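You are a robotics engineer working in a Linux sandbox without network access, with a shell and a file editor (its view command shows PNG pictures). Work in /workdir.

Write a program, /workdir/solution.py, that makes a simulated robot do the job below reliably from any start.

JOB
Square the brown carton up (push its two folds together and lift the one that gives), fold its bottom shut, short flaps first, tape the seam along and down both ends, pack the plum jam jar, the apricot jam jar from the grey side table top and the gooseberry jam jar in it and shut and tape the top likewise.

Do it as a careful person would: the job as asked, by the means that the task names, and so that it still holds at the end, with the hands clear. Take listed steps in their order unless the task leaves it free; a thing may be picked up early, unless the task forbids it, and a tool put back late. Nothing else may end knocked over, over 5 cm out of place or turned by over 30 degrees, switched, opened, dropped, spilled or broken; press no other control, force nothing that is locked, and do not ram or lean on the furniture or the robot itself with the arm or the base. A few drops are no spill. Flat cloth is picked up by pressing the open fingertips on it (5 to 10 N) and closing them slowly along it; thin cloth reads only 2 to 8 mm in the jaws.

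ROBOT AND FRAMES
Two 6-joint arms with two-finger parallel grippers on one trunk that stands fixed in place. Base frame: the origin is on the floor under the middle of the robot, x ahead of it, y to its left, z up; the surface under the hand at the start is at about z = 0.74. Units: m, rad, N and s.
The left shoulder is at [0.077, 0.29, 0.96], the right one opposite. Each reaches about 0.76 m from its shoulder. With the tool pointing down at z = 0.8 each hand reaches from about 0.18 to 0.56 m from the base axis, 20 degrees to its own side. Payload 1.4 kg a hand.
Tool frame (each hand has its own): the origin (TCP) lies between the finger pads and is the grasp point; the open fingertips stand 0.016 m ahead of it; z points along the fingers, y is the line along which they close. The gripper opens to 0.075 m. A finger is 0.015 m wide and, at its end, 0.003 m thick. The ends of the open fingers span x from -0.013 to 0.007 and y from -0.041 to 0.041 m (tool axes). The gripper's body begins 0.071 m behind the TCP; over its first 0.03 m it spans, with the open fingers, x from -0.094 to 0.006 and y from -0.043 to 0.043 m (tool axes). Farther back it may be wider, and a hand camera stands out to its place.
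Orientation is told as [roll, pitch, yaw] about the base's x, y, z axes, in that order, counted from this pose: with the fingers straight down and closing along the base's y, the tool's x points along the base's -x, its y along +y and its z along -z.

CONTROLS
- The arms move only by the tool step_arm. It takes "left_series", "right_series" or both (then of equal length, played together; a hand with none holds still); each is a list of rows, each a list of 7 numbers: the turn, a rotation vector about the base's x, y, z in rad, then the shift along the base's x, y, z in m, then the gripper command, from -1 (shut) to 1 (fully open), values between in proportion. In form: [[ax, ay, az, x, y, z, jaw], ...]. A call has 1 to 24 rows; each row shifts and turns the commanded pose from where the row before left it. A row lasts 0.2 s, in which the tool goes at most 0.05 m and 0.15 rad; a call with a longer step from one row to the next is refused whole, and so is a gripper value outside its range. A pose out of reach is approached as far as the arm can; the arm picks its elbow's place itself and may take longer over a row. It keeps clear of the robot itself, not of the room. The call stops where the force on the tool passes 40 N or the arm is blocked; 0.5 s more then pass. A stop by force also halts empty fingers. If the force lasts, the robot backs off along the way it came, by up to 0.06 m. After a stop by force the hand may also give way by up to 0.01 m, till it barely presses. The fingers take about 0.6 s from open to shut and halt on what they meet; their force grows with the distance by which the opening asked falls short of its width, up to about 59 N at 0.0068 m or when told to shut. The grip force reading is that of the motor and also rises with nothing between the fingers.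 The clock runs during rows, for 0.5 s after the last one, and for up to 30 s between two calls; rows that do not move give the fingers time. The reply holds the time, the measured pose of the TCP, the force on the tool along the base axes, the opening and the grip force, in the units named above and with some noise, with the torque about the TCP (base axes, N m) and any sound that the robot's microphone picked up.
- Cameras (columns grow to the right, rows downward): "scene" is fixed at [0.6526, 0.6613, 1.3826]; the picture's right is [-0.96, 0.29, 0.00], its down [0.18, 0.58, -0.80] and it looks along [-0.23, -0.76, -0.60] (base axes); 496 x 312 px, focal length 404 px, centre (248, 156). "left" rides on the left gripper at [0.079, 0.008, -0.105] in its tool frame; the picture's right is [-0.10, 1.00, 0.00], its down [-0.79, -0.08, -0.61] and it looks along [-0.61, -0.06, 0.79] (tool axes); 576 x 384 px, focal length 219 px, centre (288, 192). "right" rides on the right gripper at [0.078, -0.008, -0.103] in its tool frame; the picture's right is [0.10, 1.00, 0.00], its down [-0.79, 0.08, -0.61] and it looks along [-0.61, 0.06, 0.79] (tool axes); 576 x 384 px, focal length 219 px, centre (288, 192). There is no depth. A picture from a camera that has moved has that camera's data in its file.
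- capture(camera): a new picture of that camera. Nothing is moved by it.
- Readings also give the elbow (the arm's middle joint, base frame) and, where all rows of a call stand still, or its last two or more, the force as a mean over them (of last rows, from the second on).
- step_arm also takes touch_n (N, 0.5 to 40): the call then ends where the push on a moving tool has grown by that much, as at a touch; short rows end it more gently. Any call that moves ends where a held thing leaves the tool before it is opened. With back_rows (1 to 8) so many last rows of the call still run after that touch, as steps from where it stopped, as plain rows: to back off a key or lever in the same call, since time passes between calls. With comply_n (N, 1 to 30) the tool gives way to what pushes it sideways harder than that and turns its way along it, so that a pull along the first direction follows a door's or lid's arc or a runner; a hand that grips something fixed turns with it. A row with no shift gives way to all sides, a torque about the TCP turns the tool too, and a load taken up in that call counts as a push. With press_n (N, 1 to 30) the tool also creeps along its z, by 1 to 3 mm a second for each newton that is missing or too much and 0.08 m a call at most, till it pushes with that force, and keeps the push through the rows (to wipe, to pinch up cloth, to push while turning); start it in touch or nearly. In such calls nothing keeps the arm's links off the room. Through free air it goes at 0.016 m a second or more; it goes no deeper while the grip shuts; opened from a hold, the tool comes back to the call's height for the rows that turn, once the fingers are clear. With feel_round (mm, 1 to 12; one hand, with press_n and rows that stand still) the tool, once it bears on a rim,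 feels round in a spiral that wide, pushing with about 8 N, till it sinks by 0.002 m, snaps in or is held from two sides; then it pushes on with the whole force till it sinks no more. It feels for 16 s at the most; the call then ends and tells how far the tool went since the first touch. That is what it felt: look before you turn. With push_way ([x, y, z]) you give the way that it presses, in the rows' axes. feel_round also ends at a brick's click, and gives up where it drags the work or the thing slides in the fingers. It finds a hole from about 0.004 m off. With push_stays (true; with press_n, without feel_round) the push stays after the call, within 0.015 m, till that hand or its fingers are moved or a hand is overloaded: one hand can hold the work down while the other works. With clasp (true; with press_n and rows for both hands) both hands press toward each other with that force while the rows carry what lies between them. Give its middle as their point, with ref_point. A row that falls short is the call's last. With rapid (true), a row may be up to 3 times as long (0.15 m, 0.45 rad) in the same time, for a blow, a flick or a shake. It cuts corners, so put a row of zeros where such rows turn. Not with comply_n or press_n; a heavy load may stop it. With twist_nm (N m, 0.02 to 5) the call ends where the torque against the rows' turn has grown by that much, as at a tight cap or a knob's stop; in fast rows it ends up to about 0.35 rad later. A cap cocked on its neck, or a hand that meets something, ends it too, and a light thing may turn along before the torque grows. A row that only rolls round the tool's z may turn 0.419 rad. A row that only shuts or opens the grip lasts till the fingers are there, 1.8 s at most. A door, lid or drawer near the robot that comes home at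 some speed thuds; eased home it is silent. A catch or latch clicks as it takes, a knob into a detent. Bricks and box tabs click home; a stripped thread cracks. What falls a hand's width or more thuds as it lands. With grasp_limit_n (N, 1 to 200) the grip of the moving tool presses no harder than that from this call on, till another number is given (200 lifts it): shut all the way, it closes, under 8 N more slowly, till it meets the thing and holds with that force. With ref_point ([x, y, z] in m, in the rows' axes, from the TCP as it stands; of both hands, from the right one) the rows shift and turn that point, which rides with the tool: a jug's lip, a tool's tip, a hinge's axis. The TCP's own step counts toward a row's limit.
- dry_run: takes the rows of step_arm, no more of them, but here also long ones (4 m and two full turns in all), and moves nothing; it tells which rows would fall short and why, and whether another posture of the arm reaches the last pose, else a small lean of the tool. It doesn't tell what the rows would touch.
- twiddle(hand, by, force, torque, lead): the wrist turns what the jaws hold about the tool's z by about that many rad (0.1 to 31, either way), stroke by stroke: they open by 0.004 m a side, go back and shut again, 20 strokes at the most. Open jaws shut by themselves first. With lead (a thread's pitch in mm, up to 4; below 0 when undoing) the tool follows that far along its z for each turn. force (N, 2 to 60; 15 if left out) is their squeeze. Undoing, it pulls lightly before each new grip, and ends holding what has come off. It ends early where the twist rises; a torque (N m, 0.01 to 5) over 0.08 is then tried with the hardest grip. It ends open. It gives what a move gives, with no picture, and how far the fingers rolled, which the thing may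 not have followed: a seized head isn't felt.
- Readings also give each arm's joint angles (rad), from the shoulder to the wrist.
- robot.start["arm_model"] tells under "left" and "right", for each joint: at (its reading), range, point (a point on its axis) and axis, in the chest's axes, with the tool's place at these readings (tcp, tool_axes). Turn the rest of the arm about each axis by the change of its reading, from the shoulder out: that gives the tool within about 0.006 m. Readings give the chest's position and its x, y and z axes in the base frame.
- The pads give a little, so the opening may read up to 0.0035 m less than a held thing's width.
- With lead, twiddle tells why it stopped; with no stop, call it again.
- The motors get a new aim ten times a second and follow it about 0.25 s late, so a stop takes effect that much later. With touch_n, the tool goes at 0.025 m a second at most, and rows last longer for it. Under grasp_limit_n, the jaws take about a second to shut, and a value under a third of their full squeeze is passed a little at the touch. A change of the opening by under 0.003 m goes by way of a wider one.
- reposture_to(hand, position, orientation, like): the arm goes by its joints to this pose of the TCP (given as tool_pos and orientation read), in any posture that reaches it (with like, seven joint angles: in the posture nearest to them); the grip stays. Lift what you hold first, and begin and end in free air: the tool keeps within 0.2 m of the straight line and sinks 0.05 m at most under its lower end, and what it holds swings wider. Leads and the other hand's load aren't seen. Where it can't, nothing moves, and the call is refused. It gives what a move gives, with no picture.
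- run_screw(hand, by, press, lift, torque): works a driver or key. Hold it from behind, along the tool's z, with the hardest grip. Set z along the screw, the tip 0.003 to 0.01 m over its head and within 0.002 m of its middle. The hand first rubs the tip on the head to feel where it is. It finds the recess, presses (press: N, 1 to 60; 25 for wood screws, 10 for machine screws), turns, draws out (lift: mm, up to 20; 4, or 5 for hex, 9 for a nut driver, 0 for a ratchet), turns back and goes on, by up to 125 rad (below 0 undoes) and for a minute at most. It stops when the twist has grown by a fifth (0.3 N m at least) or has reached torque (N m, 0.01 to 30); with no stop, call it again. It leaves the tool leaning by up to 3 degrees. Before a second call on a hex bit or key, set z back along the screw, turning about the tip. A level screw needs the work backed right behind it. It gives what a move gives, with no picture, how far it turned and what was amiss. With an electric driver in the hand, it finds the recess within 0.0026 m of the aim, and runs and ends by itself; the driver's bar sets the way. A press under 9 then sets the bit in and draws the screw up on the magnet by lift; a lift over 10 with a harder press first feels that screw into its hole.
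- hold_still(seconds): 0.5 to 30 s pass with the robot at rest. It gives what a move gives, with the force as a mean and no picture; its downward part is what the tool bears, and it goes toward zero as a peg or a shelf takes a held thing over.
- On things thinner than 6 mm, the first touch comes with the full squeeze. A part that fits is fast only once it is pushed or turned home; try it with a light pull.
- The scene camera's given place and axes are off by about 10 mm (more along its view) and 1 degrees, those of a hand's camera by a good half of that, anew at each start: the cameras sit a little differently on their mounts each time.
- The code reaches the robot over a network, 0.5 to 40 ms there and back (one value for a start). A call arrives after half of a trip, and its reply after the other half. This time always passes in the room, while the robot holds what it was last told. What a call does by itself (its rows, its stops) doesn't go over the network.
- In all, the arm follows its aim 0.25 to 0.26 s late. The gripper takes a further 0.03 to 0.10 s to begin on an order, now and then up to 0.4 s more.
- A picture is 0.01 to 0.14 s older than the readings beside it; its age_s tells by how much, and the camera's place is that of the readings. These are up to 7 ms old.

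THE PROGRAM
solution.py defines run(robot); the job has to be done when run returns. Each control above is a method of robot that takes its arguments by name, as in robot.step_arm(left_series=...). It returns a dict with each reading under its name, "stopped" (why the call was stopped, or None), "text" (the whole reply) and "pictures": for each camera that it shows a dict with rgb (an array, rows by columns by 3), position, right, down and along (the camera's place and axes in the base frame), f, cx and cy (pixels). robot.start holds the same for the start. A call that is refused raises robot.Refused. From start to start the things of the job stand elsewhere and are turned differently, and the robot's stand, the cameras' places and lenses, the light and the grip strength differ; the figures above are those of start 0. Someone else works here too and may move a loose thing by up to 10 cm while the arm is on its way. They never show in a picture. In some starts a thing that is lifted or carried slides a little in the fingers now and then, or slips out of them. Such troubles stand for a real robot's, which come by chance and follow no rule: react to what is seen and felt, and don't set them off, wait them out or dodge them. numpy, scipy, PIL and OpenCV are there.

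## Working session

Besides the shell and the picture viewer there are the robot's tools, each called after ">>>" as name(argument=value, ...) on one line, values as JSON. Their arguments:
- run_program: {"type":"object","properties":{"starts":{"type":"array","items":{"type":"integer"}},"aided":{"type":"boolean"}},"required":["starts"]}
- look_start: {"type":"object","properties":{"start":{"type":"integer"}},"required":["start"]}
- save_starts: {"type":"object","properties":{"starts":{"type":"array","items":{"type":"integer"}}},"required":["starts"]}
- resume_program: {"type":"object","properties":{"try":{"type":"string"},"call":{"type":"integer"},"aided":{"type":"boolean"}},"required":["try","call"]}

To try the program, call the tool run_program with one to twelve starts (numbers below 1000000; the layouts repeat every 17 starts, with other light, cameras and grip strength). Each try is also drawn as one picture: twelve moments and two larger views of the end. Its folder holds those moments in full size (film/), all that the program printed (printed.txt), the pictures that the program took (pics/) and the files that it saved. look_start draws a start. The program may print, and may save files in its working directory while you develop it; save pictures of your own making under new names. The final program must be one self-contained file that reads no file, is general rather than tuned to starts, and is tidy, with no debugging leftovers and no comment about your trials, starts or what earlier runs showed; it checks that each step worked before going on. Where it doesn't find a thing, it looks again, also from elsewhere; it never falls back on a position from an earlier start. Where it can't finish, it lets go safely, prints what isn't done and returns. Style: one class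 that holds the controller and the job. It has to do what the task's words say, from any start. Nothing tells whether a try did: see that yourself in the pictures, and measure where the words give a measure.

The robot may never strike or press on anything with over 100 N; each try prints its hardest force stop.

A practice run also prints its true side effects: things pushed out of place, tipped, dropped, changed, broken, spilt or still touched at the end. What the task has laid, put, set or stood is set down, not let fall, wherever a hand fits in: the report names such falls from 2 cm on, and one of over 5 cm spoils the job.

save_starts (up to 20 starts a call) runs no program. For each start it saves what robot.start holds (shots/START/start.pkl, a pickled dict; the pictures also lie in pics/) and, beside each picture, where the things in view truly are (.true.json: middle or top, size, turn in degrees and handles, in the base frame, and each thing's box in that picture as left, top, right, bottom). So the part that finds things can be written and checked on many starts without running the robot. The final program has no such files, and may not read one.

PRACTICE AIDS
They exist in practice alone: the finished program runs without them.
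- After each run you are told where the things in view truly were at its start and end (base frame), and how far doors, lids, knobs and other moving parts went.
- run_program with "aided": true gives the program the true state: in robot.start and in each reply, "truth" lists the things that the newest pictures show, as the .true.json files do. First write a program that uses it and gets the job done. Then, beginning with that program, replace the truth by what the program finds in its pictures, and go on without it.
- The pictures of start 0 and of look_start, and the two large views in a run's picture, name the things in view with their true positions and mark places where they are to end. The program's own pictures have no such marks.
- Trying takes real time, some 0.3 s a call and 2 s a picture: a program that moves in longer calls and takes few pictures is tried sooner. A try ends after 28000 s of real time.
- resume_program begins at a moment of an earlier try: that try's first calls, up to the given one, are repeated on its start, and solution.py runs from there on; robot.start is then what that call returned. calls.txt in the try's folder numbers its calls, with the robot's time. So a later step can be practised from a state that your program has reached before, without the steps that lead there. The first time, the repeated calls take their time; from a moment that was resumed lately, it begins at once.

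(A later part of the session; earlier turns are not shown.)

```bash
cd /workdir; ls; wc -l src/*.py dev.py off.py solution.py; cat solution.py
```

```text
__pycache__
all.py
an1.py
an2.py
an3.py
an4.py
an5.py
an6.py
body.py
dev.py
lay.py
lib.py
model.py
mont.py
off.py
pics
rd.py
runs
shots
solution.py
src
start0
t1.py
tips.py
v
viz.py
  195 src/a_geometry.py
  144 src/b_things.py
  396 src/c_motion.py
  100 src/d_carton.py
  125 src/e_flaps.py
  104 src/f_tape.py
  116 dev.py
   27 off.py
   12 solution.py
 1219 total
import sys; sys.path.insert(0,'/workdir')
from dev import *
def job(s):
    short,long=s.upper_flaps()
    s.carry_carton(long['right'],vec(0.47,-0.08),np.radians(150)); s.park('right'); s.look('scene'); s.truth_carton(); s.truth_obstacles(); s.ck('moved')
    s.fold_long(); s.ck('long')
    s.take_gun(1); s.look('scene'); s.truth_carton(); s.ck('ready')
    s.tape_seam(); s.look('scene'); s.truth_carton(); s.ck('taped')
    s.lay_gun(vec(0.36,-0.315,0.769),turn(-np.pi/2*UP)); s.park('right'); top,way=s.seam(); ac=np.cross(way,UP)
    s.peek('left',top+0.07*way,way*0.7+0.7*UP,(0.15,0.22)); s.park('left')
    s.peek('right',top-0.09*way,-way*0.7+0.5*UP-0.4*ac,(0.15,0.22)); s.look('scene'); s.truth_carton(); s.ck('seen')
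def run(robot): job(Dev(robot))
```

```bash
cd /workdir; cat src/f_tape.py; cat dev.py
```

```text
    # ------------------------------------------------------------ the tape gun

    def note_gun(self, middle, axes):
        self.gun = middle, axes
        self.obstacles['gun'] = lambda P: gun_distance((P - middle) @ axes)

    def take_gun(self, sense):
        """Grip the lying gun by its handle and lift it."""
        middle, axes = self.gun
        grip, A = gun_grip(sense)
        p, R = middle + axes @ grip, axes @ A.T
        self.travel('right', p + 0.07 * UP, R, jaw=0.5)
        self.go(right=[(p, R)], step=0.012)
        self.settle('right')
        self.stay(6, jaws={'right': -1.0})
        del self.obstacles['gun']
        self.held['right'] = {'weight': 4.0, 'middle': A @ (vec(0.03, -0.005, 0) - grip), 'point': A @ (ROLLER - grip),
                              'balls': np.column_stack([(GUN_BALLS[:, :3] - grip) @ A.T, GUN_BALLS[:, 3]]), 'grip': grip, 'axes': A}
        self.shift('right', 0.06 * UP, step=0.008)

    def lay_gun(self, middle, axes):
        held = self.held['right']
        p, R = middle + axes @ held['grip'], axes @ held['axes'].T
        self.travel('right', p + 0.05 * UP, R, pace=0.07)
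        self.go(right=[(p + 0.001 * UP, R)], step=0.006)
        self.held['right'] = None
        self.stay(2, jaws={'right': -1.0})
        self.stay(4, jaws={'right': 0.5})
        self.shift('right', 0.07 * UP)
        self.note_gun(middle, axes)

    def gun_pose(self, roller, way, lean):
        """Tool pose with the roller at a place and the gun's handle raised by lean from the way it is drawn."""
        held = self.held['right']
        R = frame(np.cross(UP, way), x=-np.cos(lean) * way - np.sin(lean) * UP) @ held['axes'].T
        return roller - R @ held['point'], R

    def roller(self):
        p, R = self.pose('right')
        return p + R @ self.held['right']['point']

    def plan_steadying(self, top, way, gun_postures):
        """Poses that bring one pad of the left hand down on the far flap, clear of the passing gun."""
        across = np.cross(way, UP)
        azimuth, tilt, roll, along = grid(bearing(-across) + np.arange(-0.2, 0.91, 0.1), np.arange(0.6, 1.15, 0.1),
                                          (-np.pi / 2, np.pi / 2), (0.0, 0.02, 0.04, 0.06, 0.075))
        R = leaning(azimuth, tilt, roll)
        upper = np.sign(R[:, 2, 1, None]) * Y * 0.0375
        p = top + along[:, None] * way + 0.052 * across - spin(R, TIP + upper)
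        lower = (p + spin(R, TIP - upper * 1.1) - top) @ across - 0.01 * np.abs(R[:, :, 0] @ across)
        p = np.repeat(p[:, None], len(gun_postures), 1)
        i = self.choose('left', p, R[:, None], 9 * (lower < SHORT / 2 + CARD + 0.004) + 3 * np.abs(along - 0.04), 0.075, 0.02,
                        ignore=['carton'], other=gun_postures)
        if i is None:
            raise Unfinished('the left hand cannot steady the carton beside the gun')
        print('steady',f(np.r_[azimuth[i]-bearing(-across),tilt[i],roll[i],along[i],lower[i]],3))
        return [(p[i, 0] + 0.02 * UP + 0.012 * across, R[i]), (p[i, 0] + 0.008 * UP, R[i]), (p[i, 0], R[i])]

    def tape_seam(self):
        """Draw one strip up the end wall, along the seam and down the other end wall."""
        top, way = self.seam()
        radius, half, press = ROLLER_RADIUS, LONG / 2 + CARD, 6.0

        def pose(x, z, lean):
            return self.gun_pose(top + x * way + z * UP, way, np.radians(lean))

        def draw(x, z, lean, push=None, step=0.005, rest=0, counter=None):
            pushes = {} if push is None else {'right': push[0] * way + push[1] * UP}
            paths = {'right': [pose(x, z, lean)]}
            if counter is not None:
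                pushes['left'], paths['left'] = counter[0] * way + counter[1] * UP, [self.aimed('left')]
            self.go(**paths, step=step, swing=0.05, pushes=pushes, rest=rest); Taper(self,top,way).rep('%d %d'%(x*1000,z*1000))
            return (self.roller() - top) @ way, (self.roller() - top) @ UP

        ahead = [(-0.03, radius, 90), (0.01, radius, 80), (0.05, radius, 68), (half, radius, 50), (half + radius, -0.05, 48), (half + 0.04, -0.04, 62)]
        steadying = self.plan_steadying(top, way, np.array([self.posture('right', *pose(*a)) for a in ahead]))
        start = -half - radius
        self.travel('right', *pose(start - 0.02, -0.05, 97))
        draw(start - 0.006, -0.05, 97)
        self.settle('right')
        draw(start, -0.05, 97, (press, 0), rest=4, counter=(-2, -19))
        wall = draw(start, -0.003, 97, (press, 1))[0]
        draw(wall + 0.002, radius + 0.008, 97, (1.2, 0), 0.003)
        edge = wall + radius
        draw(edge + 0.006, radius + 0.008, 97, (0.3, 0), 0.003, counter=(0, -12))
        draw(edge + 0.008, radius, 97, (0.3, -press), 0.002)
        level = draw(-0.03, radius, 90)[1]; self.ck('half')
        self.shift('left', -0.04 * self.aimed('left')[1][:, 2], step=0.008, pushes={'left': np.zeros(3)})
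        self.travel('left', *steadying[0], jaw=1.0)
        self.go(left=steadying[1:], step=0.004)
        self.stay(3, pushes={'left': -11 * UP})
        edge += 2 * half
        draw(edge - 0.03, level, 58)
        draw(edge - 0.002, level, 49); self.ck('edge')
        draw(edge + radius + 0.005, level - 0.003, 48, (0, -1), 0.003)
        draw(edge + radius + 0.002, level - radius - 0.006, 47, (0, -0.5), 0.003)
        draw(edge + radius, level - radius - 0.008, 47, (-press, -0.5), 0.001, rest=2, counter=(3, -11))
        wall = draw(edge + radius, level - radius - 0.045, 47, (-press, -1))[0]; self.ck('down')
        draw(wall, level - radius - 0.045, 56)
        draw(wall, level - radius - 0.045, 63)
        draw(wall + 0.002, level - radius - 0.045, 60, (0, 0), 0.001, rest=2, counter=(0, -11))
        draw(wall + 0.05, level - radius - 0.035, 60)
        self.go(left=steadying[1::-1], step=0.006, pushes={'left': np.zeros(3)})
import glob,pickle,os,sys,time,json
open('/workdir/all.py','w').write(''.join(open(_f).read() for _f in sorted(glob.glob('/workdir/src/*.py'))))
exec(compile(open('/workdir/all.py').read(),'/workdir/all.py','exec'))
np.set_printoptions(precision=4,suppress=True,linewidth=170)
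def f(v,d=0): return '('+','.join('%.*f'%(d,x+0.) for x in np.round(v,d))+')'
class Spy:
    def __init__(s,robot): s._r=robot; s.start=robot.start; s.Refused=robot.Refused; s.n=0; s.T={}; s.seen=[]; s.note(robot.start)
    def note(s,r):
        if r.get('truth'): s.seen=[t['name'].replace('brown carton ','') for t in r['truth']]; s.T.update(zip(s.seen,r['truth']))
    def __getattr__(s,k):
        def call(**kw):
            r=getattr(s._r,k)(**kw); s.n+=1; s.note(r)
            for l in r['text'].split('\n'):
                if 'out of reach' in l or 'sound' in l or 'heard' in l: print('   [%d] %s'%(s.n,l[:200]))
            if r.get('stopped'): print('   [%d] STOP %s'%(s.n,r['stopped'][:160]))
            return r
        return call
class Dev(CartonPacker):
    def __init__(s,robot):
        spy=Spy(robot); t=robot.start['t']
        if t>0:
            for fn in sorted(glob.glob('/workdir/runs/*/ck_*_%.1f.pkl'%t),reverse=True):
                d,n,T,rp=pickle.load(open(fn,'rb'))
                if np.abs(np.array(rp['right_tool_pos']+rp['left_tool_pos'])-(list(robot.start['right_tool_pos'])+list(robot.start['left_tool_pos']))).max()<0.0015: break
            else: raise RuntimeError('no checkpoint')
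            s.__dict__.update(d); s.robot=spy; spy.n=n; spy.T={**T,**spy.T}; s.reply=robot.start; s.obstacles={}; s.rebuild()
        else: super().__init__(spy)
    def play(s,tracks,*a,**k):
        why=super().play(tracks,*a,**k)
        if why:
            for h in tracks: print('      gaps',h,{n:int(g*1000) for n,g in s.gaps(h,s.joints(h),other=s.joints(OTHER[h])).items() if g<0.05},f(s.joints(h),2))
        return why
    def choose(s,hand,p,R,cost,width=0.0,enough=0.02,**o):
        i=super().choose(hand,p,R,cost,width,enough,**o)
        if i is None:
            q=s.posture(hand,p,np.broadcast_to(R,p.shape+(3,))); m=joint_margin(q); ok=np.nonzero(m.min(1)>0.03)[0]
            print('  no choice',hand,'feasible per column',(m>0.03).sum(0),'all',len(ok),'of',len(m))
            if len(ok):
                ok=ok[::len(ok)//300+1]; g=s.gaps(hand,q[ok],width=width,**o); k=np.minimum.reduce(list(g.values())).min(1).argmax()
                print('   best room',{n:f(x[k]*1000) for n,x in g.items() if x[k].min()<0.005})
            else:
                k=m.min(1).argmax(); print('   best',f(m[k],2),f(q[k,m[k].argmin()],2))
        return i
    def rebuild(s): s.truth_obstacles()
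    def ck(s,name):
        s.stay(1)
        d={k:v for k,v in s.__dict__.items() if k not in ('robot','reply','obstacles')}
        pickle.dump((d,s.robot.n,s.robot.T,{k:list(s.reply[k]) for k in ('right_tool_pos','left_tool_pos')}),open('ck_%d_%.1f.pkl'%(s.robot.n,s.reply['t']),'wb')); print('CK',name,'call',s.robot.n)
    def truth_obstacles(s):
        T=s.robot.T
        for n,t in T.items():
            if 'jar' in n: s.obstacles[n]=lambda P,c=np.array(t['centre']):post_distance(P,c,0.026,c[2]+0.031)
        if not any(s.held.values()):
            if 'red tape gun' in s.robot.seen or ('red tape gun' in T and not hasattr(s,'gun')): s.note_gun(*s.truth_gun())
            elif hasattr(s,'gun'): s.note_gun(*s.gun)
        if 'carton leaflet' in T:
            t=T['carton leaflet']
            def leaf(P,c=vec(*t['centre'][:2],.74),M=turn(UP*np.radians(t['yaw']))):
                Q=(P-c)@M; return np.maximum.reduce([np.abs(Q[...,0])-0.21,Q[...,2]-0.265,-(Q[...,1]+0.0965)*0.855+Q[...,2]*0.519])
            s.obstacles['leaflet']=leaf
    def truth_flat(s):
        t=s.robot.T['inside']; u=heading(np.radians(t['yaw']+180)); v=np.cross(u,UP)
        return vec(*t['top'][:2],.74)+0.042*v,np.column_stack([u,v,UP])
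    def loc(s,p): return (p-s.origin)@s.axes
    def show(s,*hands,pt=None):
        o='[%d]'%s.robot.n; pt0=pt
        for h in hands:
            pt=s.working_point(h) if pt0 is None else pt0
            p,R=s.pose(h); a,Ra=s.aimed(h)
            o+=' |%s tip%s e%s r%.0f F%s w%.1f'%(h[0],f(s.loc(p+R@pt)*1000,1),f((p+R@pt-a-Ra@pt)@s.axes*1000,1),np.linalg.norm(rotvec(R@Ra.T))*57.3,f(s.exerted(h,pt)@s.axes,1),s.width(h)*1000)
        print(o)
    def state(s):
        T=s.robot.T; o=' '.join('%s%s:%d'%(n[0],n.split()[1][0],T[n]['now']) for n in sorted(s.robot.seen) if 'now' in T[n] and abs(T[n]['now'])>1.5 and not n.startswith(('back wall','right wall')))
        t=T.get('brown carton',{}); print('    ',o,'| F',f((s.loc(s.cal(t.get('centre',(0,0,0))))-(0,0,0.002))*1000),t.get('yaw'),t.get('tilt'),'' if 'brown carton' in s.robot.seen else 'old')
    def begin(s):
        s.truth_obstacles(); s.origin,s.axes=s.truth_flat(); t0=time.time(); views=[]
        s.obstacles['air']=lambda P:P[...,2]-0.8
        s.park('left')
        for h in ('right','left'):
            views+=s.survey(h,8); s.park(h)
        del s.obstacles['air']; t1=time.time(); o,a=s.truth_flat()
        n=s.calibrate(views); print('calib',f(n),'time %.0f %.0f'%(t1-t0,time.time()-t1),'shift',f((s.origin-o)*1000,1),f(rotvec(s.axes@a.T)*1000))
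        for h in HANDS: print(h,f(s.errors[h]*1000))
        s.gauge=(s.axes@a.T,s.origin-s.axes@a.T@o)
    def cal(s,p): return s.gauge[0]@np.array(p,float)+s.gauge[1]
    def truth_carton(s):
        """Carton pose, opening and flaps from the newest true state."""
        T=s.robot.T; names=[n for n in s.robot.seen if n.endswith(('flap','wall')) or n=='brown carton']
        key=lambda n:'front' if n=='brown carton' else n.split()[0] if n.endswith('wall') else tuple(n.split()[:2])
        for n in names:
            if n.endswith('flap'): s.flaps[key(n)]=np.radians(T[n]['now'])
            if n.endswith('wall'): s.opening=np.radians(180-T[n]['now'] if 'back' in n else T[n]['now'])
        P=carton_panels(s.opening,s.flaps); a=[];b=[]
        for n in names:
            o,A,lo,hi=P[key(n)]; a.append(o+A@(lo+hi)/2); b.append(s.cal(T[n]['centre']))
        a,b=np.array(a),np.array(b); U,S,V=np.linalg.svd((b-b.mean(0)).T@(a-a.mean(0))); M=U@np.diag([1,1,-np.linalg.det(U@V)])@V
        o=b.mean(0)-M@a.mean(0); print('     truth',len(a),'res %.1f'%(np.abs(a@M.T+o-b).max()*1000),'moved',f((o-s.origin)*1000),f(rotvec(M@s.axes.T)*57.3,1),'open %.1f'%np.degrees(s.opening),' '.join('%s%s:%d'%(k[0][0],k[1][0],np.degrees(x)) for k,x in s.flaps.items() if abs(x)>0.03))
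        s.origin,s.axes=o,M
    def truth_gun(s):
        t=s.robot.T['red tape gun']; g=getattr(s,'gauge',(np.eye(3),0)); return g[0]@vec(*t['centre'])+g[1],g[0]@turn(UP*np.radians(t['yaw']))
    def gunstate(s):
        t=s.robot.T['red tape gun']; print('     gun',f(np.array(t['centre'])*1000),t['yaw'],t['tilt'],t.get('handles'),'' if 'red tape gun' in s.robot.seen else 'old')
    def give(s,h):
        return (solve_arm(h,*s.sent[h])-s.joints(h))
    def peek(s,h,target,want,dist=(0.16,0.26)):
        P,R,q=s.viewpoints(h,target,dist,count=30000,steep=-0.1)
        d=unit(P+R@s.mount[h][0]-target); i=(d@unit(want)).argmax(); print('peek from',f(d[i],2))
        s.travel(h,P[i],R[i]); return s.look(h)
class Taper:
    def __init__(t,s,*a): t.s=s; t.top,t.way=a or s.seam(); t.B=np.column_stack([t.way,np.cross(UP,t.way),UP]); t.a=1.68
    def rep(t,tag):
        s=t.s; p,R=s.pose('right'); q=p+R@s.held['right']['point']-t.top; F=s.exerted('right'); pl,Rl=s.pose('left'); X=R@s.held['right']['axes'][:,0]@t.B
        print('[%d]'%s.robot.n,tag,'roller',f(q@t.B*1000,1),'a %.0f'%np.degrees(np.arctan2(-X[2],-X[0])),'F',f(F@t.B,1),'left',f((pl+Rl@TIP-t.top)@t.B*1000),f(s.exerted('left')@t.B,1))
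    def to(t,x,z,F=None,step=0.005,a=None,rest=0):
        s=t.s; t.a=t.a if a is None else np.radians(a)
        s.go(right=[s.gun_pose(t.top+x*t.way+z*UP,t.way,t.a)],step=step,swing=0.05,pushes=None if F is None else {'right':F[0]*t.way+F[1]*UP},rest=rest); t.rep('%d %d'%(x*1000,z*1000))
```

>>> resume_program(try="044_start2", call=234, aided=true)

```text
start 2: the program crashed; ended at 506 s after 49 calls; force stops 1, the hardest at 40 N; side effects: jam carton left bottom is still touched; jam carton front bottom is still touched; jam carton back bottom is still touched; picture: runs/050_start2/film.png
truly, at the start (base frame, m): plum jam jar middle [0.383, 0.275, 0.771], turned 109.0 degrees; brown carton inside top [0.395, 0.121, 0.813], turned -103.0 degrees; apricot jam jar middle [0.593, 0.385, 0.771], turned 123.0 degrees; gooseberry jam jar middle [0.34, 0.402, 0.771], turned 23.0 degrees; brown carton back bottom flap middle [0.323, -0.006, 0.751], turned to 0.0 degrees (shut 90.0, open 0.0); brown carton right bottom flap middle [0.32, -0.036, 0.744], turned to -0.0 degrees (shut 90.0, open 0.0); brown carton back wall middle [0.404, -0.025, 0.751], turned to 178.0 degrees (shut 90.0, open 0.0); brown carton right wall middle [0.398, -0.055, 0.744], turned to 2.0 degrees (shut 90.0, open 0.0); brown carton front bottom flap middle [0.355, 0.13, 0.742], turned to 0.0 degrees (shut 90.0, open 0.0); brown carton left bottom flap middle [0.365, 0.158, 0.748], turned to 0.0 degrees (shut 90.0, open 0.0); brown carton back top flap middle [0.486, -0.044, 0.751], turned to 0.0 degrees (shut 90.0, open 0.0); brown carton right top flap middle [0.475, -0.073, 0.744], turned to -0.0 degrees (shut 90.0, open 0.0); brown carton left wall middle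 [0.443, 0.14, 0.748], turned to 2.0 degrees (shut 90.0, open 0.0); brown carton front top flap middle [0.518, 0.092, 0.742], turned to 0.0 degrees (shut 90.0, open 0.0); brown carton left top flap middle [0.521, 0.122, 0.748], turned to 0.0 degrees (shut 90.0, open 0.0); red tape gun middle [0.439, -0.239, 0.769], turned 8.0 degrees
truly, at the end (base frame, m): brown carton middle [0.465, -0.132, 0.852], turned 4.0 degrees; brown carton inside top [0.46, -0.075, 0.913], turned 4.0 degrees; apricot jam jar middle [0.593, 0.385, 0.771], turned 123.0 degrees; brown carton front bottom flap middle [0.467, -0.16, 0.931], turned to -6.9 degrees (shut 90.0, open 0.0); brown carton left bottom flap middle [0.39, -0.077, 0.906], turned to 106.2 degrees (shut 90.0, open 0.0); brown carton left wall middle [0.355, -0.071, 0.873], turned to 92.1 degrees (shut 90.0, open 0.0); brown carton back bottom flap middle [0.45, 0.0, 0.974], turned to -32.0 degrees (shut 90.0, open 0.0); brown carton back wall middle [0.449, 0.005, 0.894], turned to 87.9 degrees (shut 90.0, open 0.0); brown carton right bottom flap middle [0.524, -0.073, 0.917], turned to 86.5 degrees (shut 90.0, open 0.0); brown carton left top flap middle [0.354, -0.048, 0.796], turned to 0.5 degrees (shut 90.0, open 0.0); brown carton right wall middle [0.558, -0.056, 0.873], turned to 92.1 degrees (shut 90.0, open 0.0); brown carton back top flap middle [0.447, 0.029, 0.813], turned to 1.1 degrees (shut 90.0, open 0.0); brown carton front top flap middle [0.463, -0.104, 0.773], turned to 6.0 degrees (shut 90.0, open 0.0); red tape gun middle [0.374, -0.31, 0.769], turned -89.0 degrees; carton leaflet middle [0.69, 0.102, 0.873], turned -83.0 degrees
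truly, parts that move: brown carton back bottom flap turns from 90 (shut) to 0 (open) degrees: 0 at the start, -50.5 to 0 on the way, -32 at the end; brown carton right bottom flap turns from 90 (shut) to 0 (open) degrees: -0 at the start, -0 to 86.7 on the way, 86.5 at the end; brown carton back wall turns from 90 (shut) to 0 (open) degrees: 178 at the start, 87.4 to 178 on the way, 87.9 at the end; brown carton right wall turns from 90 (shut) to 0 (open) degrees: 2 at the start, 2 to 92.6 on the way, 92.1 at the end; brown carton front bottom flap turns from 90 (shut) to 0 (open) degrees: 0 at the start, -10.1 to 1.7 on the way, -6.9 at the end; brown carton left bottom flap turns from 90 (shut) to 0 (open) degrees: 0 at the start, 0 to 120.3 on the way, 106.2 at the end; brown carton back top flap turns from 90 (shut) to 0 (open) degrees: 0 at the start, 0 to 1.3 on the way, 1.1 at the end; brown carton right top flap turns from 90 (shut) to 0 (open) degrees: -0 at the start, -0 to 2.6 on the way, 1 at the end
| F (10,-3,19) -37.0 91 
[260] |l tip(89.5,-58.0,86.6) e(29.3,43.5,-26.3) r10 F(-0.3,0.7,0.0) w26.0 |r tip(34.0,-102.7,45.5) e(-3.1,-0.2,10.8) r2 F(-0.2,0.7,1.0) w25.9
     bb:-4 fb:1 lb:93 lw:92 rb:86 | F (20,-2,29) -42.0 91 
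[264] |l tip(89.0,-52.1,90.3) e(28.8,44.2,-11.9) r9 F(-1.8,3.7,0.1) w25.7 |r tip(37.1,-93.9,47.6) e(0.1,1.9,-0.1) r1 F(-0.1,1.0,2.4) w25.9
     bb:-4 lb:95 lw:92 rb:86 | F (20,0,32) -43.0 90 
[268] |l tip(86.3,-50.3,93.2) e(26.1,39.2,-0.1) r8 F(-2.5,4.7,-0.6) w25.7 |r tip(38.5,-84.3,51.6) e(1.5,-0.9,-7.4) r1 F(0.1,3.8,5.7) w26.5
     bb:-4 lb:98 lw:92 rb:86 rt:1 | F (18,0,35) -42.0 90 
[272] |l tip(85.5,-48.3,91.5) e(25.3,31.9,6.1) r7 F(-4.1,9.1,-1.1) w25.7 |r tip(39.4,-57.4,58.5) e(2.3,9.4,-7.1) r3 F(0.3,5.8,3.6) w26.3
     bb:-4 fb:-10 ft:-7 lb:101 lw:92 rb:86 rt:1 | F (15,1,44) -41.0 90 
   [276] STOP stopped in row 3 (right hand): the held thing left the tool; the commanded pose is now the measured one
      gaps right {'carton': -8, 'arm': 29} (0.31,0.34,1.74,0.64,1.14,0.93)
steep 0.45024649011632734
[278] |l tip(74.3,-60.8,78.9) e(14.2,-5.0,2.9) r4 F(-4.9,19.3,-1.1) w26.0 |r tip(29.8,-58.3,49.5) e(-8.4,1.6,-2.8) r2 F(1.4,0.7,1.1) w26.1
     bb:-4 fb:-5 lb:93 lw:92 rb:86 | F (4,0,39) -30.0 88 
CK long call 281
   [283] STOP stopped in row 3 (right hand): the force on the tool passed its limit at 40 N (the readings are from after the stop) (hand on the other arm); the commanded pose
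      gaps right {'carton': 19, 'arm': 2} (0.23,0.09,1.97,0.36,1.20,-0.67)
Traceback (most recent call last):
  File "solution.py", line 12, in run
    def run(robot): job(Dev(robot))
                    ~~~^^^^^^^^^^^^
  File "solution.py", line 7, in job
    s.take_gun(1); s.look('scene'); s.truth_carton(); s.ck('ready')
    ~~~~~~~~~~^^^
  File "/workdir/all.py", line 973, in take_gun
    self.travel('right', p + 0.07 * UP, R, jaw=0.5)
    ~~~~~~~~~~~^^^^^^^^^^^^^^^^^^^^^^^^^^^^^^^^^^^^
  File "/workdir/all.py", line 576, in travel
    raise Unfinished(f'the {hand} arm was stopped on its way: {why}')
dev.Unfinished: the right arm was stopped on its way: stopped in row 3 (right hand): the force on the tool passed its limit at 40 N (the readings are from after the stop) (hand on the other arm); the commanded pose is now the measured one
```

```bash
cd /workdir; cat src/c_motion.py
```

```text
class Unfinished(Exception):
    """A step of the job could not be done."""


class CartonPacker:
    """Squares, tapes, packs and shuts the carton with two soft arms, their cameras and a tape gun."""

    def __init__(self, robot):
        self.robot = robot
        self.reply = robot.start
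        self.random = np.random.default_rng(0)
        self.errors = {h: ERROR_MEAN.copy() for h in HANDS}
        self.sent = {h: self.read_pose(h) for h in HANDS}
        self.aim = {h: self.joints(h) for h in HANDS}
        self.jaw = {h: 1.0 for h in HANDS}
        self.slack = {h: np.zeros(6) for h in HANDS}
        self.trim = {h: np.zeros(6) for h in HANDS}
        self.push = {h: np.zeros(3) for h in HANDS}
        self.held = {h: None for h in HANDS}
        self.mount = {}
        for h in HANDS:
            (p, R), view = self.read_pose(h), self.raw_view(robot.start, h)
            self.mount[h] = R.T @ (view['place'] - p), R.T @ view['axes']
        self.obstacles = {}
        self.origin, self.axes, self.opening, self.flaps = None, None, FLAT, {}

    # ------------------------------------------------------------ readings

    def read_pose(self, hand):
        R = Rotation.from_euler('xyz', self.reply[hand + '_orientation']).as_matrix() @ np.diag([-1.0, 1, -1])
        return np.array(self.reply[hand + '_tool_pos'], float), R

    def joints(self, hand):
        return solve_arm(hand, *self.read_pose(hand))

    def pose(self, hand):
        return true_pose(hand, self.joints(hand), self.errors[hand])

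    def aimed(self, hand):
        return true_pose(hand, self.aim[hand], self.errors[hand])

    def posture(self, hand, p, R):
        return readings_for(hand, p, R, self.errors[hand])

    def width(self, hand):
        return self.reply[hand + '_width']

    def working_point(self, hand):
        return (self.held[hand] or {}).get('point', TIP)

    def load_torque(self, hand, q):
        held = self.held[hand]
        return joint_torque(hand, q, held['weight'] * UP, held['middle']) if held else np.zeros(6)

    def exerted(self, hand, point=None):
        """The force that the hand exerts at a point, from how far its joints give."""
        q, point = self.joints(hand), self.working_point(hand) if point is None else point
        give = solve_arm(hand, *self.sent[hand]) - q - self.slack[hand] * FRICTION - self.load_torque(hand, q) / STIFFNESS
        levers = np.array([joint_torque(hand, q, axis, point) for axis in np.eye(3)]).T
        noise = STIFFNESS * FRICTION
        return np.linalg.lstsq(levers / noise[:, None], give * STIFFNESS / noise, rcond=None)[0]

    # ------------------------------------------------------------ moving

    def command(self, hand, q, push):
        """The pose to ask for so that the soft joints come to q, given friction, load and push."""
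        torque = joint_torque(hand, q, push, self.working_point(hand)) + self.load_torque(hand, q)
        q = q + self.slack[hand] * FRICTION + self.trim[hand] + torque / STIFFNESS
        return chain(hand, np.clip(q, LIMITS[:, 0] + 0.002, LIMITS[:, 1] - 0.002))[:2]

    def play(self, tracks, jaws=None, pushes=None, **options):
        """Take the hands through postures, one a row. Returns why a call was cut short, or None."""
        count = len(next(iter(tracks.values())))
        rows, poses = {h: [] for h in tracks}, {h: [self.sent[h]] for h in tracks}
        start = dict(self.push)
        self.jaw.update(jaws or {})
        self.push.update(pushes or {})
        for i in range(count):
            goals = {}
            for h, track in tracks.items():
                step = track[i] - self.aim[h]
                self.aim[h] = track[i]
                self.slack[h] = np.clip(self.slack[h] + step / 0.002, -1, 1)
                self.trim[h] = self.trim[h] * np.exp(-np.abs(step) / 0.15)
                p, R = self.command(h, track[i], start[h] + (self.push[h] - start[h]) * (i + 1) / count)
                goals[h] = rotvec(R @ poses[h][-1][1].T), p - poses[h][-1][0]
            parts = int(max(max(np.linalg.norm(a) / 0.148, np.linalg.norm(d) / 0.049) for a, d in goals.values())) + 1
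            for h, (a, d) in goals.items():
                for _ in range(parts):
                    rows[h].append([float(x) for x in (*a / parts, *d / parts, self.jaw[h])])
                    poses[h].append((poses[h][-1][0] + d / parts, turn(a / parts) @ poses[h][-1][1]))
        total = len(next(iter(rows.values())))
        for first in range(0, total, 24):
            self.reply = self.robot.step_arm(**{h + '_series': rows[h][first:first + 24] for h in tracks}, **options)
            why = self.reply['stopped'] or ('out of reach' if 'out of reach' in self.reply['text'] else None)
            for h in tracks:
                self.sent[h] = poses[h][min(first + 24, total)]
                if why:
                    self.sent[h], self.aim[h] = self.read_pose(h), self.joints(h)
                    self.slack[h], self.trim[h], self.push[h] = np.zeros(6), np.zeros(6), np.zeros(3)
            if why:
                return why
        return None

    def go(self, step=0.02, swing=0.1, jaws=None, pushes=None, rest=0, **paths):
        """Move one hand or both along straight pieces through their lists of poses (p, R)."""
        tracks = {h: [] for h in paths}
        now = {h: self.aimed(h) for h in paths}
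        for poses in zip(*paths.values()):
            legs = {h: (p - now[h][0], rotvec(R @ now[h][1].T)) for h, (p, R) in zip(paths, poses)}
            count = int(max(max(np.linalg.norm(d) / step, np.linalg.norm(a) / swing) for d, a in legs.values())) + 1
            share = np.arange(1, count + 1)[:, None] / count
            for (h, (d, a)), pose in zip(legs.items(), poses):
                tracks[h] += list(self.posture(h, now[h][0] + share * d, turn(share * a) @ now[h][1]))
                now[h] = pose
        for h, track in tracks.items():
            if joint_margin(np.array(track)).min() < -0.05:
                raise Unfinished(f'the {h} arm does not reach that far')
            track += track[-1:] * rest
        return self.play(tracks, jaws, pushes)

    def shift(self, hand, by, **options):
        p, R = self.aimed(hand)
        return self.go(**{hand: [(p + by, R)]}, **options)

    def stay(self, rows=1, jaws=None, pushes=None, **options):
        hands = list({**(jaws or {}), **(pushes or {})}) or HANDS
        return self.play({h: [self.aim[h]] * rows for h in hands}, jaws, pushes, **options)

    def settle(self, *hands, within=0.001, tries=4):
        """Work off what the joints' friction leaves of the way."""
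        for _ in range(tries):
            late = [h for h in hands if np.linalg.norm(self.pose(h)[0] - self.aimed(h)[0]) > within]
            if not late:
                return
            for h in late:
                miss = self.aim[h] - self.joints(h)
                way = np.where(np.abs(miss) > 0.001, np.sign(miss), 0)
                onward = way * self.slack[h] > 0.9
                self.trim[h] = np.clip(self.trim[h] + np.where(onward, miss, 0.3 * miss), -0.05, 0.05)
                self.slack[h] = np.where(way == 0, self.slack[h], way)
            self.play({h: [self.aim[h]] for h in late})

    # ------------------------------------------------------------ keeping clear

    def balls(self, hand, q, width=None):
        """Centres and radii of balls round the forearm, the hand and what it holds."""
        width = self.width(hand) if width is None else width
        p, R = true_pose(hand, q, self.errors[hand])
        points = chain(hand, q + self.errors[hand][:6])[2]
        shape = hand_balls(hand, width)
        shape = np.vstack([[(-0.003, s * (width / 2 + 0.002), 0.007, 0.009) for s in (-1, 1)], shape])
        if self.held[hand]:
            shape = np.vstack([shape, self.held[hand]['balls']])
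        elbow, knuckle, wrist = (points[..., i, None, :] for i in (2, 3, 4))
        arm = [elbow + np.linspace(0, 1, 6)[:, None] * (knuckle - elbow), (knuckle + wrist) / 2]
        centres = np.concatenate([p[..., None, :] + shape[:, :3] @ np.swapaxes(R, -1, -2)] + arm, -2)
        return centres, np.r_[shape[:, 3], [0.04] * 6, 0.045]

    def carton_distance(self, P):
        Q = (P - self.origin) @ self.axes
        return np.minimum.reduce([box_distance((Q - origin) @ axes, low, high)
                                  for origin, axes, low, high in carton_panels(self.opening, self.flaps).values()])

    def gaps(self, hand, q, width=None, ignore=(), other=None, tips=True):
        """The free room round the arm at each posture, by obstacle."""
        P, radii = self.balls(hand, q, width)
        if not tips:
            P, radii = P[..., 2:, :], radii[2:]
        trunk = [box_distance(P, vec(-0.06, -0.415, 0.82), vec(0.165, 0.415, 0.86))]
        trunk += [post_distance(P, shoulder(h), 0.06, 1.0) for h in HANDS]
        room = {'table': P[..., 2] - TABLE, 'trunk': np.minimum.reduce(trunk) - 0.02}
        room.update({name: distance(P) for name, distance in self.obstacles.items() if name not in ignore})
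        if self.origin is not None and 'carton' not in ignore:
            room['carton'] = self.carton_distance(P)
        if 'arm' not in ignore:
            centres, sizes = self.balls(OTHER[hand], self.aim[OTHER[hand]] if other is None else other)
            square = np.sum(P * P, -1)[..., None] - 2 * P @ np.swapaxes(centres, -1, -2) + np.sum(centres ** 2, -1)[..., None, :]
            sizes = sizes + 0.025 * (sizes > 0.039)
            room['arm'] = (np.sqrt(np.maximum(square, 0)) - sizes).min(-1) - 0.008 - 0.025 * (radii > 0.039)
        return {name: (distance - radii).min(-1) for name, distance in room.items()}

    def room(self, hand, q, **options):
        return np.minimum.reduce(list(self.gaps(hand, q, **options).values()))

    def route(self, hand, goal, width, ignore=()):
        """Postures that lead to the goal through free air, or None."""
        start = self.aim[hand]
        ends = self.gaps(hand, np.array([start, goal]), width, ignore)

        def free(a, b):
            q = np.linspace(a, b, int(np.abs(b - a).max() / 0.04) + 2)
            near = [np.abs(q - end).max(1) * 0.05 - 0.002 for end in (start, goal)]
            return all((gap >= np.minimum(0.025, np.minimum(ends[name][0] + near[0], ends[name][1] + near[1]))).all()
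                       for name, gap in self.gaps(hand, q, width, ignore).items())

        if free(start, goal):
            return [goal]
        trees = [[(start, [])], [(goal, [goal])]]
        for attempt in range(500):
            side, spread = attempt % 2, min(0.15 + attempt / 300, 0.8)
            base = trees[side][self.random.integers(len(trees[side]))][0]
            p, R = true_pose(hand, base, self.errors[hand])
            toward = true_pose(hand, (goal, start)[side], self.errors[hand])
            share = self.random.uniform(0, 0.6)
            p = p + share * (toward[0] - p) + spread * (self.random.normal(size=3) * 0.12 + 0.2 * UP)
            q = base + share * ((goal, start)[side] - base) + spread * 0.4 * self.random.normal(size=6)
            q = self.posture(hand, p, true_pose(hand, q, self.errors[hand])[1])
            if joint_margin(q) < 0.03:
                continue
            links = [next((n for n in sorted(tree, key=lambda n: np.abs(n[0] - q).max())[:2] if free(n[0], q)), None)
                     for tree in trees]
            if links[0] and links[1]:
                return links[0][1] + [q] + links[1][1]
            if links[0]:
                trees[0].append((q, links[0][1] + [q]))
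            if links[1]:
                trees[1].append((q, [q] + links[1][1]))
        return None

    def travel(self, hand, p, R, jaw=None, ignore=(), pace=0.1):
        """Bring a hand to a pose through free air."""
        jaw = self.jaw[hand] if jaw is None else jaw
        width = self.width(hand) if self.held[hand] else max(self.width(hand), (jaw + 1) * 0.0375)
        stops = self.route(hand, self.posture(hand, p, R), width, ignore)
        if stops is None:
            raise Unfinished(f'the {hand} arm finds no free way')
        track = []
        for a, b in zip([self.aim[hand]] + stops, stops):
            track += list(np.linspace(a, b, int(np.abs(b - a).max() / pace) + 2)[1:])
        if len(track) > 2:
            track[-1:] = [0.35 * track[-2] + 0.65 * track[-1], 0.1 * track[-2] + 0.9 * track[-1], track[-1]]
        why = self.play({hand: track}, {hand: jaw})
        if why:
            raise Unfinished(f'the {hand} arm was stopped on its way: {why}')

    def choose(self, hand, p, R, cost, width=0.0, enough=0.02, **options):
        """Of candidates (rows), each a series of poses (columns), the one with most reach and room at least cost."""
        q = self.posture(hand, p, np.broadcast_to(R, p.shape + (3,)))
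        margin = joint_margin(q).min(1)
        score = 2 * np.minimum(margin, 0.3) - cost
        order = [i for i in np.argsort(-score) if margin[i] > 0.03]
        best = (-np.inf, None)
        for first in range(0, len(order), 100):
            batch = np.array(order[first:first + 100])
            if score[batch[0]] + 1 < best[0]:
                break
            room = self.room(hand, q[batch], width=width, **options).min(1)
            total = np.where(room > 0, score[batch] + np.minimum(room / enough, 1), -np.inf)
            best = max(best, (total.max(), batch[total.argmax()]), key=lambda b: b[0])
        return best[1]

    def park(self, hand):
        self.travel(hand, vec(0.27, -0.42 * SIDE[hand], 0.99), frame(-UP, x=-X))

    # ------------------------------------------------------------ looking

    @staticmethod
    def raw_view(reply, name):
        picture = reply['pictures'][name]
        left, _, right = np.linalg.svd(np.column_stack([picture[k] for k in ('right', 'down', 'along')]))
        return {'name': name, 'rgb': np.asarray(picture['rgb']), 'place': np.array(picture['position'], float),
                'axes': left @ right, 'f': picture['f'], 'centre': vec(picture['cx'], picture['cy'])}

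    def placed(self, view, errors):
        """The view with its camera where it truly is, given its arm's errors."""
        p, R = true_pose(view['name'], view['q'], errors)
        place, axes = self.mount[view['name']]
        return {**view, 'place': p + R @ (place + errors[6:9]), 'axes': R @ turn(errors[9:12]) @ axes,
                'f': view['lens'] * (1 + errors[22])}

    def look(self, name):
        if name in HANDS:
            self.play({name: [self.aim[name]]})
        view = self.raw_view(self.robot.capture(camera=name), name)
        colour = cv2.GaussianBlur(view['rgb'].astype(np.float32), (0, 0), 0.5)
        view.update(warm=colour[..., 0] - colour[..., 2], grey=colour.mean(2))
        if name not in HANDS:
            return view
        place, axes = self.mount[name]
        R = view['axes'] @ axes.T
        view.update(q=solve_arm(name, view['place'] - R @ place, R), width=self.width(name), lens=view['f'])
        return self.placed(view, self.errors[name])

    def viewpoints(self, hand, target, distances, count=3000, steep=0.5):
        """Tool poses, in reach and in free air, from which the hand's camera has the target in its clear half."""
        draw = self.random.uniform
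        R = leaning(draw(-np.pi, np.pi, count), 1.4 * np.sqrt(draw(0, 1, count)), draw(-np.pi, np.pi, count))
        sight = spin(R, unit(np.stack([draw(-0.35, -0.15, count), draw(-0.3, 0.3, count), np.ones(count)], 1)))
        p = target - sight * draw(*distances, count)[:, None] - R @ self.mount[hand][0]
        q = self.posture(hand, p, R)
        good = np.nonzero((joint_margin(q) > 0.12) & (sight[:, 2] < -steep))[0][:count // 12]
        good = good[self.room(hand, q[good], width=0.075) > 0.03]
        return p[good], R[good], q[good]

    def flat_edges(self, view, origin, axes, reach):
        """Marks of the flat carton that show in a view: their numbers, where they show and their normals."""
        points, outward, slot = flat_marks()
        pixels, normals = edge_normals(view, origin + points @ axes.T, np.cross(UP, outward) @ axes.T, outward @ axes.T)
        found, drop = steepest_drop(view['warm'], pixels, normals, reach)
        inside, outside = sample(view['warm'], found - 2 * normals), sample(view['grey'], found + 3.5 * normals)
        good = in_sight(view, pixels) & (drop > 0.12 * inside) & (inside > 35) & np.where(slot, reach < 4, outside > 70)
        return np.nonzero(good)[0], (found - 0.55 * normals)[good], normals[good]

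    def calibrate(self, views, reaches=(24, 12, 6, 3, 2)):
        """Fit both arms' errors and the flat carton's place to views of the carton and of the fingertips."""
        points = flat_marks()[0]
        tips = {h: fingertip_pixels([v for v in views if v['name'] == h]) for h in HANDS}
        apexes = np.array([(0.006, -0.0391, 0.016), (0.006, 0.0391, 0.016)])
        mean, spread = np.r_[ERROR_MEAN, ERROR_MEAN, 0, 0, 0], np.r_[ERROR_SPREAD, ERROR_SPREAD, 0.03, 0.03, 0.1]

        def unpack(z):
            x = mean + z * spread
            return {'left': x[:23], 'right': x[23:46]}, self.origin + np.r_[x[46:48], 0], turn(x[48] * UP) @ self.axes

        def misses(z, marks):
            errors, origin, axes = unpack(z)
            return [np.sum((project(self.placed(v, errors[v['name']]), origin + points[i] @ axes.T) - at) * n, 1)
                    for v, (i, at, n) in zip(views, marks)]

        def residuals(z, marks, scale):
            errors, parts = unpack(z)[0], [z, 0.35 * softened(np.concatenate(misses(z, marks)), scale)]
            for h in HANDS:
                view = self.placed(next(v for v in views if v['name'] == h), errors[h])
                p, R = true_pose(h, view['q'], errors[h])
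                if tips[h] is not None:
                    parts.append((project(view, p + apexes @ R.T) - tips[h]).ravel() / 0.3)
            return np.concatenate(parts)

        z = np.zeros(len(mean))
        for reach in reaches:
            errors, origin, axes = unpack(z)
            marks = [self.flat_edges(self.placed(v, errors[v['name']]), origin, axes, reach) for v in views]
            z = least_squares(residuals, z, args=(marks, max(0.5, reach / 6)), max_nfev=6).x
        agreeing = [np.sum(np.abs(m) < 1) for m in misses(z, marks)]
        self.errors, self.origin, self.axes = unpack(z)
        return agreeing

    def survey(self, hand, count):
        """Views of the flat carton from postures as unlike as can be."""
        p, R, q = self.viewpoints(hand, self.origin - 0.07 * self.axes[:, 0], (0.22, 0.36), count=6000)
        taken = [self.aim[hand]]
        for _ in range(count):
            taken.append(q[np.linalg.norm((q[:, None] - taken) * (2, 2, 2, 1.5, 1.5, 0.7), axis=2).min(1).argmax()])
        views = []
        for goal in sorted(taken[1:], key=lambda g: g[5]):
            self.travel(hand, *true_pose(hand, goal, self.errors[hand]), jaw=1.0)
            views.append(self.look(hand))
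        return views

    def refit_flat(self, views, reaches=(20, 10, 5, 3, 2)):
        """Fit the flat carton's place to new views. Returns how many marks agree."""
        points = flat_marks()[0]

        def placed(x):
            return self.origin + np.r_[x[:2], 0], turn(x[2] * UP) @ self.axes

        def misses(x, marks):
            origin, axes = placed(x)
            return np.concatenate([np.sum((project(v, origin + points[i] @ axes.T) - at) * n, 1)
                                   for v, (i, at, n) in zip(views, marks)])

        x = np.zeros(3)
        for reach in reaches:
            marks = [self.flat_edges(v, *placed(x), reach) for v in views]
            x = least_squares(lambda x: np.r_[softened(misses(x, marks), max(0.7, reach / 5)), x / (0.03, 0.03, 0.2)],
                              x, x_scale=(1, 1, 6)).x
        agreeing = np.sum(np.abs(misses(x, marks)) < 1.5)
        self.origin, self.axes = placed(x)
        return agreeing

    def look_at(self, hand, target, distances=(0.2, 0.3), steep=0.6):
        """A view of a target from the handiest place."""
        p, R, q = self.viewpoints(hand, target, distances, steep=steep)
        i = np.linalg.norm(q - self.aim[hand], axis=1).argmin()
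        self.travel(hand, p[i], R[i])
        return self.look(hand)

    def drag_flat(self, by, angle, hand='right'):
        """Slide and turn the flat carton under two open fingertips."""
        middle = self.origin + self.axes @ vec(-0.07, 0, 0.013)
        R = leaning(*grid([0.0], [0.0], np.arange(-3.1, 3.1, 0.1)))
        turns = np.array([np.eye(3)] * 2 + [turn(angle * UP)])
        series = turns @ R[:, None]
        p = middle + np.array([0.035 * UP, 0 * UP, by]) - series @ TIP
        i = self.choose(hand, p, series, 0.3 * np.abs(R[:, :, 1] @ self.axes[:, 1]), width=0.075, tips=False)
        self.travel(hand, p[i, 0], series[i, 0], jaw=1.0)
        self.go(**{hand: [(p[i, 1], series[i, 1])]}, step=0.006)
        self.stay(2, pushes={hand: -4 * UP}); self.show(hand)
        self.stay(2, pushes={hand: -4 * UP + 2.5 * unit(by)})
        self.go(**{hand: [(p[i, 2], series[i, 2])]}, step=0.006, swing=0.04, rest=1); self.show(hand)
        self.shift(hand, 0.04 * UP, step=0.012, pushes={hand: np.zeros(3)})
        self.origin = middle + by + turn(angle * UP) @ (self.origin - middle)
        self.axes = turn(angle * UP) @ self.axes
```

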